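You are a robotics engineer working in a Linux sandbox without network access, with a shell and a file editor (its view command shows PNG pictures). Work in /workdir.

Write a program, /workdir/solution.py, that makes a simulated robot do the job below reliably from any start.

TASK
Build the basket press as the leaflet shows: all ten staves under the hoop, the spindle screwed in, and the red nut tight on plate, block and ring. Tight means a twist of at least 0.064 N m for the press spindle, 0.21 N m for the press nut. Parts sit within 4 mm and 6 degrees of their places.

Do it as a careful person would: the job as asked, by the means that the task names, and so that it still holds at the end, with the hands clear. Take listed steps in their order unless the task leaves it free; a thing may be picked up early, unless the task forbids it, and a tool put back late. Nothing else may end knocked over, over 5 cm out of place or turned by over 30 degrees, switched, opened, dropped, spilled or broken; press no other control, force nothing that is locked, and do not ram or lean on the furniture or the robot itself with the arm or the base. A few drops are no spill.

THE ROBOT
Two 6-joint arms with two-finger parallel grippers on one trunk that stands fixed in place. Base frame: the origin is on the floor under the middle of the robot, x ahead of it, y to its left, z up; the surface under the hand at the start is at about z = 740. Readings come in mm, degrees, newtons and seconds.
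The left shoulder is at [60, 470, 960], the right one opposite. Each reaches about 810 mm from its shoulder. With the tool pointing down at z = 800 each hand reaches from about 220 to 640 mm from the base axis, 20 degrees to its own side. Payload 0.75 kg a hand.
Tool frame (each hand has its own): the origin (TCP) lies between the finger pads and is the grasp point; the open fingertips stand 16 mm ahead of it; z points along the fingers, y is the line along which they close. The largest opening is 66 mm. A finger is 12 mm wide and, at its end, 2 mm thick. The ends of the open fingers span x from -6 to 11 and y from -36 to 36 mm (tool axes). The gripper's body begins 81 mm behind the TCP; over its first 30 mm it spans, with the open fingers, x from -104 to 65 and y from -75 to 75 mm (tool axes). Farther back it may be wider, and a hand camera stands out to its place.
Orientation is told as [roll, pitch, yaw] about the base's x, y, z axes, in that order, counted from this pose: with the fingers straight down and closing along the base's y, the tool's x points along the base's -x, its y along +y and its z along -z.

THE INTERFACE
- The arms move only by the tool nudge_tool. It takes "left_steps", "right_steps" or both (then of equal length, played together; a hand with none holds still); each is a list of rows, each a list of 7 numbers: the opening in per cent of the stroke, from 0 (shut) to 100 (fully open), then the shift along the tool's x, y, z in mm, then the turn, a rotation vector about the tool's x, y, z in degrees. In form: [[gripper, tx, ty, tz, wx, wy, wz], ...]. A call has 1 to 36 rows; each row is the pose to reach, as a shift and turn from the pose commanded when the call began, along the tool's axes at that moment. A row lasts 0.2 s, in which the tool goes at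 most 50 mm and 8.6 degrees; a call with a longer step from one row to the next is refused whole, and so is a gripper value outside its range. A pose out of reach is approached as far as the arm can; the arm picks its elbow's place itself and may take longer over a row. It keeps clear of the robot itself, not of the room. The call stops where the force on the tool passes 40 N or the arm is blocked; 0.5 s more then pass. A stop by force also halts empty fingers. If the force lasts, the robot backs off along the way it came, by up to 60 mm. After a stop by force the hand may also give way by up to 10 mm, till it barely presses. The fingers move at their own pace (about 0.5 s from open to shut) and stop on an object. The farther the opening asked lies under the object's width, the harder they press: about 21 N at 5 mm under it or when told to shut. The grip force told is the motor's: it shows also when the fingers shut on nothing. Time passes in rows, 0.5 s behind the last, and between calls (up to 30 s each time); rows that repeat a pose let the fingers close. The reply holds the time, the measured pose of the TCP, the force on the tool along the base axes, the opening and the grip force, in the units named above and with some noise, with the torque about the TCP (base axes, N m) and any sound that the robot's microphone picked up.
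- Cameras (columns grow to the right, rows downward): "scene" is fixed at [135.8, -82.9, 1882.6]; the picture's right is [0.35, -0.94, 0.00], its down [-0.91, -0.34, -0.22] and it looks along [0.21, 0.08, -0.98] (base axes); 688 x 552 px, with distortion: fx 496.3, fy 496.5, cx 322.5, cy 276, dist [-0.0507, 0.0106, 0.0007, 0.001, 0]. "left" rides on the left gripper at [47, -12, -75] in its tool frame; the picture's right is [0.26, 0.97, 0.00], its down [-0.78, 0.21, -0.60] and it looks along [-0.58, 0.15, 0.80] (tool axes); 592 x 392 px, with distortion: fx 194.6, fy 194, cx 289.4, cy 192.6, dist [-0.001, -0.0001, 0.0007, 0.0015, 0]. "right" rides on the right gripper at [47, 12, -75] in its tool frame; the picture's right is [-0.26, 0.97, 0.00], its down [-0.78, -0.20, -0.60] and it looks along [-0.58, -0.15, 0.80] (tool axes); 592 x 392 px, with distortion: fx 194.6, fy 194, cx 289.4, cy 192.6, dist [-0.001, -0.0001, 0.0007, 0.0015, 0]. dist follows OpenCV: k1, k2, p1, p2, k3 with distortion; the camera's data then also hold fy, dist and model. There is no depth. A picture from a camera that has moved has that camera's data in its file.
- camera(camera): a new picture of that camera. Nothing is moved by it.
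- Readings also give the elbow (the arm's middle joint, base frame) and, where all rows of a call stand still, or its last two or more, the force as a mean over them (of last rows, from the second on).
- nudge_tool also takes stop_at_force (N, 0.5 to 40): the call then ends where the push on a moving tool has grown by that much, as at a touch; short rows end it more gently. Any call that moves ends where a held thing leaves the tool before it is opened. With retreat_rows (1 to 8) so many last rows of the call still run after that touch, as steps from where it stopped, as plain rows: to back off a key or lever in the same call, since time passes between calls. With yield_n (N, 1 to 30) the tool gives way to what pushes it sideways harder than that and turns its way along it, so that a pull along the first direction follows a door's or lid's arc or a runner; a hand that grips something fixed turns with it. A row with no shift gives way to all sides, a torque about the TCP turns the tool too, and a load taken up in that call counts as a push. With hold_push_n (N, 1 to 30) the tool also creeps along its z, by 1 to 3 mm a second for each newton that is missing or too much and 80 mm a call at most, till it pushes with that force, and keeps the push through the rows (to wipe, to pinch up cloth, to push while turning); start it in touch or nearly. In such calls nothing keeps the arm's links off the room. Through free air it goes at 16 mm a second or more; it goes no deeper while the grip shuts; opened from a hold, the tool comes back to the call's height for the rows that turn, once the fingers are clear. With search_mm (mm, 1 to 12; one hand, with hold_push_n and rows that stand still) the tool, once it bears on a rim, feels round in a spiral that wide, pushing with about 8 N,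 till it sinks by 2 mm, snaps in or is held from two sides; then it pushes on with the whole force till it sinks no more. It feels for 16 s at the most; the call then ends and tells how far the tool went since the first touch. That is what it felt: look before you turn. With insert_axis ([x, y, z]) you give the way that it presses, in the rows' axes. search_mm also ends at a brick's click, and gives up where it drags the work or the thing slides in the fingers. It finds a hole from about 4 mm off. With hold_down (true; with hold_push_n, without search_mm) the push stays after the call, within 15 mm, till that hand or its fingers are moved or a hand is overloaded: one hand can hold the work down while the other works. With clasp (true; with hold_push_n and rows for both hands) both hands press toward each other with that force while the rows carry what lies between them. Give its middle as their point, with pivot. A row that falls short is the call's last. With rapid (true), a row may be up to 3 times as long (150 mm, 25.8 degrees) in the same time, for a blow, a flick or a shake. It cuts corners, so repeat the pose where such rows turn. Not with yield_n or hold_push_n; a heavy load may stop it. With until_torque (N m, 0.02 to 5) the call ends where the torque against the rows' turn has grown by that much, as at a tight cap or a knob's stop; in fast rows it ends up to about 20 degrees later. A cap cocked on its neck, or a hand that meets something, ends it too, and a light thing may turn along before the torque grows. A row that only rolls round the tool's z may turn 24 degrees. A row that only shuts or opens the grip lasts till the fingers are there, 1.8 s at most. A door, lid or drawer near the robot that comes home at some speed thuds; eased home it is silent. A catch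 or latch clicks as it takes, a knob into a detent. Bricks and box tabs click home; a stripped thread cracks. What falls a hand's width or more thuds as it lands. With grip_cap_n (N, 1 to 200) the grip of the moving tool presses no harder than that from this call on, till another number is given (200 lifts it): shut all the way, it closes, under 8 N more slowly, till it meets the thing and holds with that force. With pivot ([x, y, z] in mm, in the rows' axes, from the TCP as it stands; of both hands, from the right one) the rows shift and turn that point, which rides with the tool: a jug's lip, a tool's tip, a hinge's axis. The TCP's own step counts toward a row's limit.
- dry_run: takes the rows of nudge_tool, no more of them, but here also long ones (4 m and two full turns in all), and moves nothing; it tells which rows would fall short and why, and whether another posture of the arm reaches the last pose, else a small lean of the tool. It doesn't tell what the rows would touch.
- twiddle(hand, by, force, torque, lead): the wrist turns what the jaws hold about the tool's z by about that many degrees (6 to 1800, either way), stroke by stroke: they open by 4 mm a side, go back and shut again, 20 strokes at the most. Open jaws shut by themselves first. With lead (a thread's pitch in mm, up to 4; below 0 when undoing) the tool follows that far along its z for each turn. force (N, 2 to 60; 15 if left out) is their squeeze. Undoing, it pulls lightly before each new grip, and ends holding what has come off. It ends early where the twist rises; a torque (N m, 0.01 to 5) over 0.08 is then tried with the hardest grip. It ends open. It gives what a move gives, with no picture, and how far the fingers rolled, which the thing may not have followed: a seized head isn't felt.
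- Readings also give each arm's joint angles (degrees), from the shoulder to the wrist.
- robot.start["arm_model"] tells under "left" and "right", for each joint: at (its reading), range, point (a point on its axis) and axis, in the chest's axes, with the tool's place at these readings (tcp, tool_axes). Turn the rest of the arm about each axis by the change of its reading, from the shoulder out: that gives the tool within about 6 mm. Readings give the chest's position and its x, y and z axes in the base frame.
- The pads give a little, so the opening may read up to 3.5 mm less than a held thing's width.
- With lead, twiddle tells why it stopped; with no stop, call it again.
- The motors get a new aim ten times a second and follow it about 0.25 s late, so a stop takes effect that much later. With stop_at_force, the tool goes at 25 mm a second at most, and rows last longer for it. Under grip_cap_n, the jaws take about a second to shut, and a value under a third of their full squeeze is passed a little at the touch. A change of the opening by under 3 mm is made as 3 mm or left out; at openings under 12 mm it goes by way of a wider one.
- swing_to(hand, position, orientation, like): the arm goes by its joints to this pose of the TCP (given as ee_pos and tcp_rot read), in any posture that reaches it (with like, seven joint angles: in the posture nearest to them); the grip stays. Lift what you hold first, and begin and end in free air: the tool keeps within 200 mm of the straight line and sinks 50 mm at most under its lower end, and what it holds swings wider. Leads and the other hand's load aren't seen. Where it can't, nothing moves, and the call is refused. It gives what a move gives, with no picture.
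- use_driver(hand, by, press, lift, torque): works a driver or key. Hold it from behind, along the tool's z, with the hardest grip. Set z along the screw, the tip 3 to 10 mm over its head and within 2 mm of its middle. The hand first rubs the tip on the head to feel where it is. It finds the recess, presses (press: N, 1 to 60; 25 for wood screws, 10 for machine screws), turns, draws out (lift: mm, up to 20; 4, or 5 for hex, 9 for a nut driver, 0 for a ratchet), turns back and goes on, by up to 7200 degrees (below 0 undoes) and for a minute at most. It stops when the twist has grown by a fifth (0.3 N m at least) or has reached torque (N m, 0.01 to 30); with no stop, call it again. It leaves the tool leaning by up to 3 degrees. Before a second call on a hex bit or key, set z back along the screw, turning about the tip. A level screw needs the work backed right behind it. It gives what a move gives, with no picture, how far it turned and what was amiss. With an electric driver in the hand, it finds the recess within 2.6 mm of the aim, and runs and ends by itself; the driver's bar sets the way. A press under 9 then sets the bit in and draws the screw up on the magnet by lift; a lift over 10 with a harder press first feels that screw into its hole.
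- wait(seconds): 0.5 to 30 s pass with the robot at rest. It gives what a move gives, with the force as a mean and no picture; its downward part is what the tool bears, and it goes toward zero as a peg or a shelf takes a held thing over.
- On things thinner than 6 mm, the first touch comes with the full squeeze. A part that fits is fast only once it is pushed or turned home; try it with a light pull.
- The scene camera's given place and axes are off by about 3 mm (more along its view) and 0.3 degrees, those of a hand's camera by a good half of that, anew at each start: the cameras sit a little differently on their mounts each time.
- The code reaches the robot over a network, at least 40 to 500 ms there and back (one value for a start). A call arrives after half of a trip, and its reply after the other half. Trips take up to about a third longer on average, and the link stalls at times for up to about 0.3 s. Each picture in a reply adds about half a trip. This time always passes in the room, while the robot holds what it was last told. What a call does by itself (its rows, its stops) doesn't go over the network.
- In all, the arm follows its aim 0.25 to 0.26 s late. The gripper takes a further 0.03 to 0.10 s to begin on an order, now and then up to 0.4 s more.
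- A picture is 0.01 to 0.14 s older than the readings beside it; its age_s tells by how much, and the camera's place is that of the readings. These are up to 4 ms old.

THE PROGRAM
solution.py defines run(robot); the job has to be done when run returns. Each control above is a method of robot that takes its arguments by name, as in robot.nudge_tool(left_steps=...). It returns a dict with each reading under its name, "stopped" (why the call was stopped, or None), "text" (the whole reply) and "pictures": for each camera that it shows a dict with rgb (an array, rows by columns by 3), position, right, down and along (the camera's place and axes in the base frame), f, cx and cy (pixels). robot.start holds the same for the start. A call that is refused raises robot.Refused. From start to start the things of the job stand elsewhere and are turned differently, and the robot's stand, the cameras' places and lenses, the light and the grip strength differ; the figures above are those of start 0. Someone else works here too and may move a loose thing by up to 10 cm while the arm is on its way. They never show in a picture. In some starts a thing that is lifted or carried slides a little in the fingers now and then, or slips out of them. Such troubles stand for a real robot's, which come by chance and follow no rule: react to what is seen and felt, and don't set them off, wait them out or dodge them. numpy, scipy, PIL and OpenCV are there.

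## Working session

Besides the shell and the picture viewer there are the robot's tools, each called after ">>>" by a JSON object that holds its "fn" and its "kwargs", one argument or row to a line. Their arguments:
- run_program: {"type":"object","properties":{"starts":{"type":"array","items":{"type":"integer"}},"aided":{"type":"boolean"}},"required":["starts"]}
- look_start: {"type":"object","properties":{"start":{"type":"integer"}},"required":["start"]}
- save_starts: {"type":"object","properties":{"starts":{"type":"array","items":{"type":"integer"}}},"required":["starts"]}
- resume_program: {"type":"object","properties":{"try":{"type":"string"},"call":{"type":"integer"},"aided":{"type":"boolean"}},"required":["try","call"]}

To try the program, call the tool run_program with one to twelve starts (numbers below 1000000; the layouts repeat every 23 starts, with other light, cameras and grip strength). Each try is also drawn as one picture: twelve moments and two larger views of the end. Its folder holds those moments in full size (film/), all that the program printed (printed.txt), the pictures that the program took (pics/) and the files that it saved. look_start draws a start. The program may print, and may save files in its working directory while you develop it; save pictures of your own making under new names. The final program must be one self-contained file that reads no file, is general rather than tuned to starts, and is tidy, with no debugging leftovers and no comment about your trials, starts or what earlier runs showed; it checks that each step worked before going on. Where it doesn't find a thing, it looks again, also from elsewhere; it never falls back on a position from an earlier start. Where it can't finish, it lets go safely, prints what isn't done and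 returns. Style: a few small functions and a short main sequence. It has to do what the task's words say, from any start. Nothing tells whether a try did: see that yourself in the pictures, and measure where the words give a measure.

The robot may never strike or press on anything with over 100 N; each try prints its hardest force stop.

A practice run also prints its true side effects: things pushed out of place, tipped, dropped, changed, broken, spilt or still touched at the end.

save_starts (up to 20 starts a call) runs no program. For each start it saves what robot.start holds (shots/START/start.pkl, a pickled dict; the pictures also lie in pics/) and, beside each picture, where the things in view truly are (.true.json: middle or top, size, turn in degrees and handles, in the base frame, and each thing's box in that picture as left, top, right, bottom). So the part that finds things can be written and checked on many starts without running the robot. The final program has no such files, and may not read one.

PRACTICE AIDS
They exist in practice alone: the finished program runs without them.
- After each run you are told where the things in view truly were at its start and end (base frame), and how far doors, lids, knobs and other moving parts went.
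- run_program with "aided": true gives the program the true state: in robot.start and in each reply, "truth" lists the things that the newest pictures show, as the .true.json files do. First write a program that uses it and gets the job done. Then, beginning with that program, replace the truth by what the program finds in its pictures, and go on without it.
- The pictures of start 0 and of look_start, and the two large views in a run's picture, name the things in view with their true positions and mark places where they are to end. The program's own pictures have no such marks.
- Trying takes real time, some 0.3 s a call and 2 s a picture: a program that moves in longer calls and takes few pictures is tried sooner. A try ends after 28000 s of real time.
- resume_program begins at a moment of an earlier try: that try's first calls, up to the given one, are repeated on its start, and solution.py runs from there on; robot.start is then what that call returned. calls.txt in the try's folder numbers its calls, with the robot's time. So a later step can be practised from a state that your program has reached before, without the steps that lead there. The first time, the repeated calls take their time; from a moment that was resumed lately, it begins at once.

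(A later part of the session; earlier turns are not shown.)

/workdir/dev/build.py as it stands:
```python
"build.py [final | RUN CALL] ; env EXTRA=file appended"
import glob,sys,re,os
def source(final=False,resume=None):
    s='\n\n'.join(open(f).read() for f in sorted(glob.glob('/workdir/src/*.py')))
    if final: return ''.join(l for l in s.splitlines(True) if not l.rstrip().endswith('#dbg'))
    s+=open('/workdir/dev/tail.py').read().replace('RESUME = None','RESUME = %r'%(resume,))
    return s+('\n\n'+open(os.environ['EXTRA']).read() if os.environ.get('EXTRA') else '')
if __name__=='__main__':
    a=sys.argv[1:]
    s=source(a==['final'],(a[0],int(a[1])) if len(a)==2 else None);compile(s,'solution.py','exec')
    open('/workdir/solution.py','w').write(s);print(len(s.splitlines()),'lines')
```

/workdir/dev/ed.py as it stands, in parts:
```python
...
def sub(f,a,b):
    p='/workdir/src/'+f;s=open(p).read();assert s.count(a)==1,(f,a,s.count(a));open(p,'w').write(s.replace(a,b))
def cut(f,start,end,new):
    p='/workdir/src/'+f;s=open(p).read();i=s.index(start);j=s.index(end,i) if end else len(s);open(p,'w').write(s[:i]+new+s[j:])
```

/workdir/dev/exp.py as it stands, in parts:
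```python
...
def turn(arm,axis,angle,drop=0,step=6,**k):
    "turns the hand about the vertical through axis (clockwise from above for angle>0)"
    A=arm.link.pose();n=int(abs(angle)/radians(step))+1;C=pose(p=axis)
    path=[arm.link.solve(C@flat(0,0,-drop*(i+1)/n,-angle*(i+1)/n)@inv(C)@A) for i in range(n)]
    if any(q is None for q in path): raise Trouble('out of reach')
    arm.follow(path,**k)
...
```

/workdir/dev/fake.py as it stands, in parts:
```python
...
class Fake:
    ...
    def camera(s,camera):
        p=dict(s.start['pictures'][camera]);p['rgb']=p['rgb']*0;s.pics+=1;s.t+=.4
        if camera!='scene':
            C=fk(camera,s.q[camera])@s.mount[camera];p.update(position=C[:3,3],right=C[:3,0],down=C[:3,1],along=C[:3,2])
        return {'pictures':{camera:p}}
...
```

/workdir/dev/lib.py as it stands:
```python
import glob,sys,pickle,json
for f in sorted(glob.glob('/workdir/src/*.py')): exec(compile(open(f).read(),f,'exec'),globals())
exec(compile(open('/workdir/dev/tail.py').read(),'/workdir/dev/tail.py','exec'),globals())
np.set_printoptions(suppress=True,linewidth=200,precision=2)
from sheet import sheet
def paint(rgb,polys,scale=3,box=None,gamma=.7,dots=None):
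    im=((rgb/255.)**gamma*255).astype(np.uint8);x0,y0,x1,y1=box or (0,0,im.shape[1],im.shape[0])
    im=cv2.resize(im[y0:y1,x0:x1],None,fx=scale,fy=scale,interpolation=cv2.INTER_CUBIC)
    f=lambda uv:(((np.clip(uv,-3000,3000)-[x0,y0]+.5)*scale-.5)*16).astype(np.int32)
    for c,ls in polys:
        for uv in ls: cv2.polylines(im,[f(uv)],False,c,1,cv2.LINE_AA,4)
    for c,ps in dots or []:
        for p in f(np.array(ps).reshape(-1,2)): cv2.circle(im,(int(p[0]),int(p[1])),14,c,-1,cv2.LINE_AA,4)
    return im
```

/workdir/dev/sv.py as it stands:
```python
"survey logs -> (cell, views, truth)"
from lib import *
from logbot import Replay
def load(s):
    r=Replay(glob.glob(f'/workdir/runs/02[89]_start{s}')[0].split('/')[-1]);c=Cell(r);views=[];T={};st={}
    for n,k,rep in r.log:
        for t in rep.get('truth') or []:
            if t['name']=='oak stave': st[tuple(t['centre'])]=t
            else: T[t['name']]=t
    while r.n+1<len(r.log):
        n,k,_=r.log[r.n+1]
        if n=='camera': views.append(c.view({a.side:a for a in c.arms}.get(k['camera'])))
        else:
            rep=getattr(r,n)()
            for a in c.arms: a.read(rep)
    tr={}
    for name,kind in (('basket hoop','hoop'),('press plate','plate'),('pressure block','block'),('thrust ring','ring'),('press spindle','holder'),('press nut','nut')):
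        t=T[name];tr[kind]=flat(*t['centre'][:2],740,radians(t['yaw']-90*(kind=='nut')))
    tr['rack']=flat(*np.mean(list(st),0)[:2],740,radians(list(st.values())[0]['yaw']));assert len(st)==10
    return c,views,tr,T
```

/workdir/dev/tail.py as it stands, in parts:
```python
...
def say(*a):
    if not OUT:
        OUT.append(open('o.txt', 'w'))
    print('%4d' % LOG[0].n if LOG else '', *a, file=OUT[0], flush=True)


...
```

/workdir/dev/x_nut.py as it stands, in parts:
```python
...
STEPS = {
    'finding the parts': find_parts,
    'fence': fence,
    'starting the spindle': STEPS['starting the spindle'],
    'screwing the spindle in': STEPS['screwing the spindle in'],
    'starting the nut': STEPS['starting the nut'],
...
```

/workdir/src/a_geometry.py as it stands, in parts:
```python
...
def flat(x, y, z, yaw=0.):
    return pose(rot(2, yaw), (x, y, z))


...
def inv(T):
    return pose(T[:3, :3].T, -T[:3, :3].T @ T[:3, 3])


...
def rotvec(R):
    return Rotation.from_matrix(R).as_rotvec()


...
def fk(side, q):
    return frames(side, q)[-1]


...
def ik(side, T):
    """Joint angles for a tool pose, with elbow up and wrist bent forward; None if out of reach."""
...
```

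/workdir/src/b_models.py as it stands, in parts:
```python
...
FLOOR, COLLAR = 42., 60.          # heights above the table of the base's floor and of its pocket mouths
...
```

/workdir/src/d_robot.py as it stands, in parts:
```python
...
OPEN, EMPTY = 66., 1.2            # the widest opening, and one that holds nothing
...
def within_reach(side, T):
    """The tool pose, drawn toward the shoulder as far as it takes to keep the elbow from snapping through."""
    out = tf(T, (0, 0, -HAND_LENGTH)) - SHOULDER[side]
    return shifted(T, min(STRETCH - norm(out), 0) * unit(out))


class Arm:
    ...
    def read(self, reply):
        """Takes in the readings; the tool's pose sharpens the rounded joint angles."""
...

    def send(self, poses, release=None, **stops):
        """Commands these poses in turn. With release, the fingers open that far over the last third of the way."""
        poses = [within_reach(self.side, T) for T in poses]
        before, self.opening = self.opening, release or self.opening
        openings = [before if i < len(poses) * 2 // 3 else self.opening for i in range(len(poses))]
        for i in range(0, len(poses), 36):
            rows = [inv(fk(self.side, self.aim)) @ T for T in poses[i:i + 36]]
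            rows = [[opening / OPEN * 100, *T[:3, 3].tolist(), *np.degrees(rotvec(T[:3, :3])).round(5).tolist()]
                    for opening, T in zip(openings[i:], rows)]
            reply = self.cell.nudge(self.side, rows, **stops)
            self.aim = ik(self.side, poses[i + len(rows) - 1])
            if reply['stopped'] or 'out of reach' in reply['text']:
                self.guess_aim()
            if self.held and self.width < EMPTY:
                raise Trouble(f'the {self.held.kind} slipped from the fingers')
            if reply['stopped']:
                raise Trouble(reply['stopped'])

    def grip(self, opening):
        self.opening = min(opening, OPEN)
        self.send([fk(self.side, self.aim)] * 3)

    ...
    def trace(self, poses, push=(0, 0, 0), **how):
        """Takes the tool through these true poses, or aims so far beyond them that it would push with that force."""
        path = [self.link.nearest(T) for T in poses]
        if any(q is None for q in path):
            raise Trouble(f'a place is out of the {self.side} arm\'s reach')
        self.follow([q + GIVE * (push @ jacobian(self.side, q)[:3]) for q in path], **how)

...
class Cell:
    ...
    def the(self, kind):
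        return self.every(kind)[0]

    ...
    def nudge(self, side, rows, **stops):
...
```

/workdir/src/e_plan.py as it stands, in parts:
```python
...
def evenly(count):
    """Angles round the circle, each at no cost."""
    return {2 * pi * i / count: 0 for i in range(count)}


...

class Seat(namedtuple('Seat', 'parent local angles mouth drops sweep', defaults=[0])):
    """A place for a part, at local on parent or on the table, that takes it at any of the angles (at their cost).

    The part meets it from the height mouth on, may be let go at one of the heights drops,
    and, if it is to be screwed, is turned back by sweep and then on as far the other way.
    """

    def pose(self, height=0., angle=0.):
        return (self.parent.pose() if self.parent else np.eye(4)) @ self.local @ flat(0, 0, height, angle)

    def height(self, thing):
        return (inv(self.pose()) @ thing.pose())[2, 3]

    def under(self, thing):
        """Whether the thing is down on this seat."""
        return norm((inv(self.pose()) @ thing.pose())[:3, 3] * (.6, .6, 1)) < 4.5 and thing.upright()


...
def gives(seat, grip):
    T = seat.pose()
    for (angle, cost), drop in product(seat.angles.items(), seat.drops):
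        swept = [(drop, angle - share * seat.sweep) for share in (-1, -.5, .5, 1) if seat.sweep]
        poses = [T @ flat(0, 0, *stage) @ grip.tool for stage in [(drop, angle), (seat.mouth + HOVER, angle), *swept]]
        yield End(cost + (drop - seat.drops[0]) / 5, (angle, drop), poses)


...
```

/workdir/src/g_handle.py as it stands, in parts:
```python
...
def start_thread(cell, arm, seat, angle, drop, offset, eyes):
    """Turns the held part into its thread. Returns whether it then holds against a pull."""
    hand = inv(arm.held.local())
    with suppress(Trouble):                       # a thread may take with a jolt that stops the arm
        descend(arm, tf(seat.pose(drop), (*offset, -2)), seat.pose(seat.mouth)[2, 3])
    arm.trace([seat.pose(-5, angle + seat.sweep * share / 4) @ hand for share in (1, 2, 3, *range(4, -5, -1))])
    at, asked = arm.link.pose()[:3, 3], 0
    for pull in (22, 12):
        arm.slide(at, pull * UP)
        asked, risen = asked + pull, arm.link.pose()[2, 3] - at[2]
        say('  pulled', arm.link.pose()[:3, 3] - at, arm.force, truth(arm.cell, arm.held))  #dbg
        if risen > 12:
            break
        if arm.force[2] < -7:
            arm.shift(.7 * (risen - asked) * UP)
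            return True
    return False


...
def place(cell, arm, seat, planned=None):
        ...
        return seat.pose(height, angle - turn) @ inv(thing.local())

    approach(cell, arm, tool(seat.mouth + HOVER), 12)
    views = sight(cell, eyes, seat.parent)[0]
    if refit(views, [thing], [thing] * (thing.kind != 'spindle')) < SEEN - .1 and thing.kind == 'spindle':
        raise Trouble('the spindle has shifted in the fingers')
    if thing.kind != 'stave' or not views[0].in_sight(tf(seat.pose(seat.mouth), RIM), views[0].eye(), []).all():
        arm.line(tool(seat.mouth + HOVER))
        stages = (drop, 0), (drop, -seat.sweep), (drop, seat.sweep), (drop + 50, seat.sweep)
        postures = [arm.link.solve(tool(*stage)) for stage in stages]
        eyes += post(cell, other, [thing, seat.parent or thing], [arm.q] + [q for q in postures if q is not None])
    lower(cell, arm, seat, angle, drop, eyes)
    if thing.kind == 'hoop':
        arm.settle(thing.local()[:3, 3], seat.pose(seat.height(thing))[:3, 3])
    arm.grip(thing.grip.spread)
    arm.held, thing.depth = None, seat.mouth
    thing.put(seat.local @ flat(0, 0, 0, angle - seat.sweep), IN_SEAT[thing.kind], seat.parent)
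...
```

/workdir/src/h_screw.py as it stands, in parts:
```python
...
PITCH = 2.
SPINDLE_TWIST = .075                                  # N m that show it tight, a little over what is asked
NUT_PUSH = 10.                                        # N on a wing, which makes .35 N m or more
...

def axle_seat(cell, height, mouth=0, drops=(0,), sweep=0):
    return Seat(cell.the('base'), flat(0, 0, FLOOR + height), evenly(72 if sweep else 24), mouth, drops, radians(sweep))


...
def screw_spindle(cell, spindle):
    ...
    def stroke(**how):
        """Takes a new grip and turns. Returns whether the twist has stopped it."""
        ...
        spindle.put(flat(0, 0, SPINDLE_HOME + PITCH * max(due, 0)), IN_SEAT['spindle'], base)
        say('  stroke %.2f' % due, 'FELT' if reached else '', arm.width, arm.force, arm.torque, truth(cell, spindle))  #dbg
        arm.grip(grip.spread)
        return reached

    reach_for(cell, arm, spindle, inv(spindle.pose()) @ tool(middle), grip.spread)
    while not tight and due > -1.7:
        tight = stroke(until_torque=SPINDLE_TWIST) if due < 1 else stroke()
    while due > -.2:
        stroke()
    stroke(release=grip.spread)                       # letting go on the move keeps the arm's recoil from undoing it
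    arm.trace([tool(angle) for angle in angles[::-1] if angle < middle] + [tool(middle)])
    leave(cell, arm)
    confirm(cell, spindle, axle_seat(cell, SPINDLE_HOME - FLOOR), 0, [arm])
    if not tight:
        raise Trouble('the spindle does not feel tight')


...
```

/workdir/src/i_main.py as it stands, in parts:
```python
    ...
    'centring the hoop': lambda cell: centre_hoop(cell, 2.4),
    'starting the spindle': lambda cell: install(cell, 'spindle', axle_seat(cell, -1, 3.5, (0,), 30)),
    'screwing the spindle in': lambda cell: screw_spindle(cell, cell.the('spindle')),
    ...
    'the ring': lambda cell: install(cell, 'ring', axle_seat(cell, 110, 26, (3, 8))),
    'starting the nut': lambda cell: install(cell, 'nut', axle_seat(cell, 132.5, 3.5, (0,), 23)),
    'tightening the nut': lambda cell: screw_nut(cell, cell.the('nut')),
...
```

```bash
cd /workdir && export OMP_NUM_THREADS=1 OPENBLAS_NUM_THREADS=1 && python3 - <<'EOF'
import sys; sys.path.insert(0,'dev')
from ed import *
cut('d_robot.py','    def send(self, poses, release=None','            self.aim = ik(','''    def send(self, poses, **stops):
        """Commands these poses in turn."""
        poses = [within_reach(self.side, T) for T in poses]
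        for i in range(0, len(poses), 36):
            rows = [inv(fk(self.side, self.aim)) @ T for T in poses[i:i + 36]]
            rows = [[self.opening / OPEN * 100, *T[:3, 3].tolist(), *np.degrees(rotvec(T[:3, :3])).round(5).tolist()]
                    for T in rows]
            reply = self.cell.nudge(self.side, rows, **stops)
''')
s=open('src/d_robot.py').read().replace('**how','**stops');open('src/d_robot.py','w').write(s)
s=open('src/h_screw.py').read().replace('**how','**stops');open('src/h_screw.py','w').write(s)
sub('h_screw.py','''    while due > -.2:
        stroke()
    stroke(release=grip.spread)                       # letting go on the move keeps the arm's recoil from undoing it
''','''    stroke()                                          # the arm springs back at a stop, which eases the thread
    while due > -.4:
        stroke()
''')
sub('e_plan.py',"'parent local angles mouth drops sweep', defaults=[0]","'parent local angles mouth drops sweep back', defaults=[0, 0]")
sub('e_plan.py',"is turned back by sweep and then on as far the other way.","is turned back by the angle back and then on to sweep beyond where it began.")
sub('e_plan.py',"swept = [(drop, angle - share * seat.sweep) for share in (-1, -.5, .5, 1) if seat.sweep]","swept = [(drop, angle + turn) for turn in np.linspace(seat.back, -seat.sweep, 5) if seat.sweep]")
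sub('g_handle.py',"""    arm.trace([seat.pose(-5, angle + seat.sweep * share / 4) @ hand for share in (1, 2, 3, *range(4, -5, -1))])
""","""    turns = *np.linspace(0, seat.back, 5)[1:], *np.linspace(seat.back, -seat.sweep, 9)[1:]
    arm.trace([seat.pose(-5, angle + turn) @ hand for turn in turns])
""")
sub('g_handle.py',"(drop, -seat.sweep), (drop, seat.sweep)","(drop, -seat.back), (drop, seat.sweep)")
sub('h_screw.py','''def axle_seat(cell, height, mouth=0, drops=(0,), sweep=0):
    return Seat(cell.the('base'), flat(0, 0, FLOOR + height), evenly(72 if sweep else 24), mouth, drops, radians(sweep))
''','''def axle_seat(cell, height, mouth=0, drops=(0,)):
    return Seat(cell.the('base'), flat(0, 0, FLOOR + height), evenly(24), mouth, drops)


def thread_seat(cell, height, sweep, back=0):
    """The start of a thread on the axle. The nut is never turned back on it, as that would undo the spindle."""
    return axle_seat(cell, height, 3.5)._replace(angles=evenly(72), sweep=radians(sweep), back=radians(back))
''')
sub('i_main.py',"axle_seat(cell, -1, 3.5, (0,), 30)","thread_seat(cell, -1, 30, back=30)")
sub('i_main.py',"axle_seat(cell, 132.5, 3.5, (0,), 23)","thread_seat(cell, 132.5, 46)")
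EOF
python3 dev/lint.py; grep -n "sweep\|Work(\|\.seat\b" src/*.py | cut -c1-150; cat src/g_recover.py
```

```text
undefined set()
unused {'run'}
unused methods []
2455 lines; over 120: 0
src/e_plan.py:197:class Seat(namedtuple('Seat', 'parent local angles mouth drops sweep back', defaults=[0, 0])):
src/e_plan.py:201:    and, if it is to be screwed, is turned back by the angle back and then on to sweep beyond where it began.
src/e_plan.py:251:        swept = [(drop, angle + turn) for turn in np.linspace(seat.back, -seat.sweep, 5) if seat.sweep]
src/g_handle.py:108:        if swivels and seat.sweep and turned(thing.local(), inv(thing.grip.tool)) > radians(8):
src/g_handle.py:168:    turns = *np.linspace(0, seat.back, 5)[1:], *np.linspace(seat.back, -seat.sweep, 9)[1:]
src/g_handle.py:188:        if (start_thread if seat.sweep else push_in)(cell, arm, seat, angle, drop, offset, eyes):
src/g_handle.py:243:        stages = (drop, 0), (drop, -seat.back), (drop, seat.sweep), (drop + 50, seat.sweep)
src/g_handle.py:251:    thing.put(seat.local @ flat(0, 0, 0, angle - seat.sweep), IN_SEAT[thing.kind], seat.parent)
src/g_handle.py:255:    confirm(cell, thing, seat, angle - seat.sweep, eyes)
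src/g_install.py:99:        cell.work = Work((astray or things)[0], seat)
src/g_install.py:117:        things, cell.work, unsure = [thing], Work(thing, end), kind == 'spindle' or not thing.upright()
src/g_recover.py:26:    thing, own = arm.held, [] if isinstance(cell.work.seat, Offer) else [cell.work.seat]
src/g_recover.py:49:        if arm.held and arm.width > EMPTY and (isinstance(cell.work.seat, Offer) or not cell.work.seat.under(arm.held)):
src/g_shove.py:52:        (arm, poses), cell.work = plan, Work(thing, seat)
src/h_screw.py:18:def thread_seat(cell, height, sweep, back=0):
src/h_screw.py:20:    return axle_seat(cell, height, 3.5)._replace(angles=evenly(72), sweep=radians(sweep), back=radians(back))
# ---------------------------------------------------------------- after a mishap

ON_HOOP = radians(24)             # the lean of a spindle that has toppled inside the basket
LYING, LEANING = (2.5, 2.5, .5, .3, .3, 2), (2, 2, 3, 2, 2, 8)      # how far off a first find of a fallen part may be
PROOF = {'stave': (.68, .55), 'spindle': (.6, .48)}       # shares of the edges that end a first and a second search


def lose(thing):
    if thing.lost_at is None:
        thing.lost_at = np.r_[thing.middle()[:2], TABLE + 40]
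    thing.put(NOWHERE, ON_TABLE)


def let_go(cell, arm):
    """Opens the fingers a little and draws them out. Where a part that they held has got to is not known."""
    if arm.held:
        lose(arm.held)
    arm.held = None
    if arm.opening == 0:
        arm.grip(arm.width + 10)
    leave(cell, arm)


def put_away(cell, arm):
    """Sets down what the hand holds in the easiest free place, else where it belongs, else by feel on the table."""
    thing, own = arm.held, [] if isinstance(cell.work.seat, Offer) else [cell.work.seat]

    def effort(seat):
        return best_end(cell, arm, seat).cost + 10 * (seat.parent is cell.the('base'))

    with suppress(Trouble):
        show(cell, arm)
    for seat in sorted(stopovers(cell, thing.kind), key=effort)[:2] + own:
        with suppress(Trouble):
            if arm.held and arm.width > EMPTY:
                place(cell, arm, seat)
    if arm.held and arm.width > EMPTY:
        tool = overturned(thing.kind) @ thing.grip.tool if thing.grip.tool[2, 2] > 0 else thing.grip.tool
        ends = [best_end(cell, arm, seat, tool) for seat in table_spots(cell, thing.kind)]
        if not any(end.poses for end in ends):
            raise Trouble(f'no room to put the {thing.kind} down')
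        low, high = min(ends, key=lambda end: end.cost).poses
        approach(cell, arm, high, 12)
        descend(arm, (low @ thing.local())[:3, 3] - 12 * UP, TABLE + 20)


def free_hands(cell):
    for arm in sorted(cell.arms, key=lambda arm: arm.held is not None):
        if arm.held and arm.width > EMPTY and (isinstance(cell.work.seat, Offer) or not cell.work.seat.under(arm.held)):
            put_away(cell, arm)
        let_go(cell, arm)


def resting_places(cell, thing, seat, views):
    """Where a lost part may be, as arguments of put: in a seat close by, or, if it is long, anyhow."""
    winged = thing.kind == 'nut'
    sigma = np.multiply(IN_SEAT[thing.kind], (1, 1, 5, 3, 1, 20 if winged else 1))
    for spot in [seat] + stopovers(cell, thing.kind):
        if spot.parent and norm((spot.pose()[:3, 3] - thing.lost_at)[:2]) < 60:
            for angle in radians(range(0, 180, 20 if winged else 180)):
                thing.depth = spot.mouth
                yield spot.local @ flat(0, 0, 0, angle), sigma, spot.parent
    floor = cell.the('base').pose() @ flat(0, 0, FLOOR - 3)
    if thing.kind == 'spindle' and norm((floor[:3, 3] - thing.lost_at)[:2]) < 60:
        for T in (floor @ flat(0, 0, 0, angle) @ pose(rot(1, ON_HOOP)) for angle in evenly(24)):
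            yield T, (1.5, 4, 3, 4, 4, .1), None, T @ pose(p=(0, 0, 112))
    if thing.kind in FALLEN_GRIPS:
        thing.put(NOWHERE, ON_TABLE)
        for T in islice(toppled(cell, thing, views), 6):
            yield T @ pose(p=-thing.body.middle), LYING, None, pose(p=T[:3, 3])
            if .1 < abs(T[2, 2]) < .98:
                yield T @ pose(p=-thing.body.middle), LEANING, None, T


def search(cell, thing, seat):
    """Looks for a lost part around the place where it was last, then around the likeliest. Returns the pictures."""
    views, target = [], thing.lost_at
    for needed in PROOF.get(thing.kind, [.55]):
        views += look_around(cell, target)
        share = guess(views, thing, resting_places(cell, thing, seat, views))
        say('  searched %.2f' % share, thing.parent and thing.parent.kind, thing.middle(), thing.pose()[2, :3], truth(cell, thing))  #dbg
        if share > needed:
            if thing.kind == 'spindle' and abs(thing.pose()[2, 2]) < .5:
                tell_ends(views, thing)
            thing.lost_at, thing.depth = None, thing.depth if thing.parent else 0
            return views
        target = thing.middle() if share > SEEN else target
        lose(thing)
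    if thing.kind not in FALLEN_GRIPS:
        survey(cell, [thing])
        thing.lost_at, thing.depth = None, 0
    return views


def knocked_over(cell, thing, views):
    """The staves that a part has struck out of the rack as it fell."""
    racked = [t for t in cell.every('stave') if t.parent is cell.the('rack') and thing.parent is None]
    return [t for t in racked if norm(t.middle() - thing.middle()) < 130 and fit_all(views, [t]) < SEEN - .1]


def tell_sides(cell, nut):
    """Of the two ways up that the nut may stand, takes that in which its wings cover most red in new pictures."""
    views = [view for view in look_around(cell, nut.middle()) if view.fit([nut], .3)]
    wings, other = nut.body.cloud[abs(nut.body.cloud[:, 0]) > 18], nut.pose() @ overturned('nut')

    def redness(T):
        colours = np.vstack([view.sample(view.project(tf(T, wings), view.last.eye)[None])[0] for view in views])
        return np.mean(colours[:, 0] > 1.4 * colours[:, 1])

    say('  red', views and (redness(nut.pose()), redness(other)), truth(cell, nut))  #dbg
    if views and redness(other) > redness(nut.pose()) + .03:
        nut.put(other, ON_TABLE)


def recover(cell):
    """Frees the hands, and makes sure where the part in work is and what it stands in."""
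    free_hands(cell)
    if cell.work:
        thing, seat = cell.work
        if thing.lost_at is None:
            stand = thing.parent or thing
            views = inspect(cell, [thing, stand])
            if stand.kind not in ('base', *FALLEN_GRIPS) and refit(views, cell.kit(stand), [stand]) < SEEN + .1:
                survey(cell, [stand])
            elif refit(views, [thing], [thing]) < SEEN + .1:
                lose(thing)
        if thing.lost_at is not None:
            for other in knocked_over(cell, thing, search(cell, thing, seat)):
                lose(other)
                search(cell, other, seat)
        if thing.kind == 'nut' and thing.parent is None:
            tell_sides(cell, thing)
        cell.work = None
```

```bash
cd /workdir && export OMP_NUM_THREADS=1 OPENBLAS_NUM_THREADS=1 && cat > dev/x_spin.py <<'EOF'
def peek(cell, tag):
    f = [t for t in cell.robot.truth if t['name'] == 'press spindle']
    n = [t for t in cell.robot.truth if t['name'] == 'press nut']
    say('PEEK', tag, *[(t['centre'][2], t['yaw']) for t in f], 'nut', *[(t['centre'][2], t['yaw']) for t in n])


def peek_all(cell, tag):
    for cam in ('left', 'right', 'scene'):
        cell.robot.camera(camera=cam)
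        if any(t['name'] == 'press spindle' for t in cell.robot.truth):
            break
    peek(cell, tag)


for _k, _f in list(STEPS.items())[6:]:
    STEPS[_k] = lambda cell, k=_k, f=_f: (f(cell), peek_all(cell, k.split()[0 if 'nut' in k or 'spindle' in k else 1]))
EOF
EXTRA=dev/x_spin.py python3 dev/build.py; timeout 500 python3 dev/dry.py 2 2>&1 | tail -3 | cut -c1-200
```

```text
2637 lines
Trouble with screwing the spindle in: the spindle does not feel tight.
Not done: screwing the spindle in, the plate, the block, the ring, starting the nut, tightening the nut, the last look
2 calls 621 cpu 97 #0  L10e/t50 #4  L4e/t20 #3  L2/t20 #1  L1/t30 #2  L2/t20 #9  L2/t20>485,35 R4/t50 #8  L2/t20>485,35 R2/t40 #7  L2/t40 #6  L1/t30 #5  L2/t20 hoop R10/w16/t40/d8 spindle R3/w13/t50 s
```

```bash
cd /workdir && export OMP_NUM_THREADS=1 OPENBLAS_NUM_THREADS=1 && sed -i 's/^SPINDLE_TWIST = .075 /SPINDLE_TWIST = .07  /' src/h_screw.py && head -12 src/h_screw.py | tail -10 | head -3; grep -n "nudge\|stopped\|argv\|Pool" dev/dry.py | cut -c1-220; nproc
```

```text
PITCH = 2.
SPINDLE_TWIST = .07                                   # N m that show it tight, a little over what is asked
NUT_PUSH = 10.                                        # N on a wing, which makes .35 N m or more
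9:    def nudge_tool(s,until_torque=None,**k):
10:        r=super().nudge_tool(**k);s.strokes=getattr(s,'strokes',0)+bool(until_torque)
35:for n in map(int,sys.argv[1:]):
1
```

```bash
cd /workdir && export OMP_NUM_THREADS=1 OPENBLAS_NUM_THREADS=1 && sed -n 1,50p dev/dry.py | cut -c1-260
```

```text
"whole job on the kinematic stand-in, with perfect vision: dry.py starts"
import lib,os,time,io
from lib import *
from fake import Fake
from sv import load
os.makedirs('/tmp/fake',exist_ok=True)
WIDTH=lambda:0
class Bot(Fake):
    def nudge_tool(s,until_torque=None,**k):
        r=super().nudge_tool(**k);s.strokes=getattr(s,'strokes',0)+bool(until_torque)
        return r
def one(n):
    d=f'/tmp/fake/{n}';os.makedirs(d,exist_ok=True);os.chdir(d);lib.OUT.clear();bot=Bot(n)
    sys.modules['lib']=lib
    P=json.load(open('/workdir/dev/places.json'))[str(n)]
    def find(cell,thing,views): thing.put(flat(*P[thing.kind][:2],740,P[thing.kind][2]),ON_TABLE);return True
    lib.find=find;lib.print=lambda *a,**k:print(*a,**k) if k or a[0].startswith(('Trouble','Not done')) else None;lib.guess=lambda v,t,places,*a:(t.put(*next(iter(places))),1.)[1];lib.refit=lambda *a:1.;lib.mark=lambda *a:''
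    def close_on(arm,grip,name): bot.hold=lambda h:grip.width-1 if h==arm.side else bot.w[h];arm.grip(0);bot.hold=lambda h:bot.w[h] if any(a.side==h and (a.held or name=='spindle' and a.cell.undone_[0].startswith('screwing')) for a in arm.cell.arms) or bot.fre
    bot.hold=lambda h:0.
    def close_on(arm,grip,name):
        arm.grip(0);bot.w[arm.side]=arm.width=grip.width-1;bot.hold=lambda h:bot.w[h]
    lib.close_on=close_on
    st=lib.start_thread0=getattr(lib,'start_thread0',lib.start_thread)
    def start_thread(cell,arm,seat,angle,*a):
        st(cell,arm,seat,angle,*a);arm.line(seat.pose(0,angle-seat.sweep)@inv(arm.held.local()));return True
    lib.start_thread=start_thread
    sn=lib.screw_nut0=getattr(lib,'screw_nut0',lib.screw_nut);pw=lib.pw0=getattr(lib,'pw0',lib.push_wing)
    def screw_nut(cell,nut): bot.hold=lambda h:0.;sn(cell,nut)
    lib.screw_nut=screw_nut
    lib.push_wing=lambda crank,nut,*b:pw(crank,nut,*b) or height_of(crank.arm.cell,nut)<NUT_HOME+.1
    t=time.time();lib.run(bot)
    L=open('o.txt').read().split('\n')
    print(n,'calls',bot.n,'cpu %.0f'%(time.time()-t),' '.join(re.sub(r' t=.*','',l[5:]).replace('plan ','').replace(' to seat','').replace('stave ','').replace('POCKET ','#').replace('/d0','').replace('/w10','').replace('/w28','e') for l in [re.sub(r'/z\d+| to
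import re
for n in map(int,sys.argv[1:]):
    try: one(n)
    except Exception: traceback.print_exc()
```

```bash
cd /workdir && export OMP_NUM_THREADS=1 OPENBLAS_NUM_THREADS=1 && sed -i "s/^        return r$/        return {**r,'stopped':'the torque grew by the amount asked'} if until_torque and s.strokes>=4 else r/" dev/dry.py && EXTRA=dev/x_spin.py python3 dev/build.py && timeout 500 python3 dev/dry.py 5 2>&1 | tail -3 | cut -c1-420; grep -c PEEK solution.py
```

```text
2637 lines
5 calls 815 cpu 180 #0  L7/t50>636,20 R39/w30/t60 #3  L6e/t40 #4  L12e/t30/d9 #1  L7/t50 #2  L5/t40/d5 #9  L8/t50/d9>534,-13 R5/t50 #7  L4/t40>545,-46 R4e/t30 #8  L8/t50/d9>534,-13 R5/t40/d5 #5  L8/t50/d9 #6  L6/t40/d5 hoop R10/w16/t40/d8 spindle R3/w13/t50 strokes right 70 R0/w13/t50 plate R9/w42/t50/d28 block R3/w52/t40/d3 ring R8/w36/t40/d8 nut L19/w30/t40/d1>360,0 nut R4/w30/t50 crank right [40.69 55.  ]
1
```

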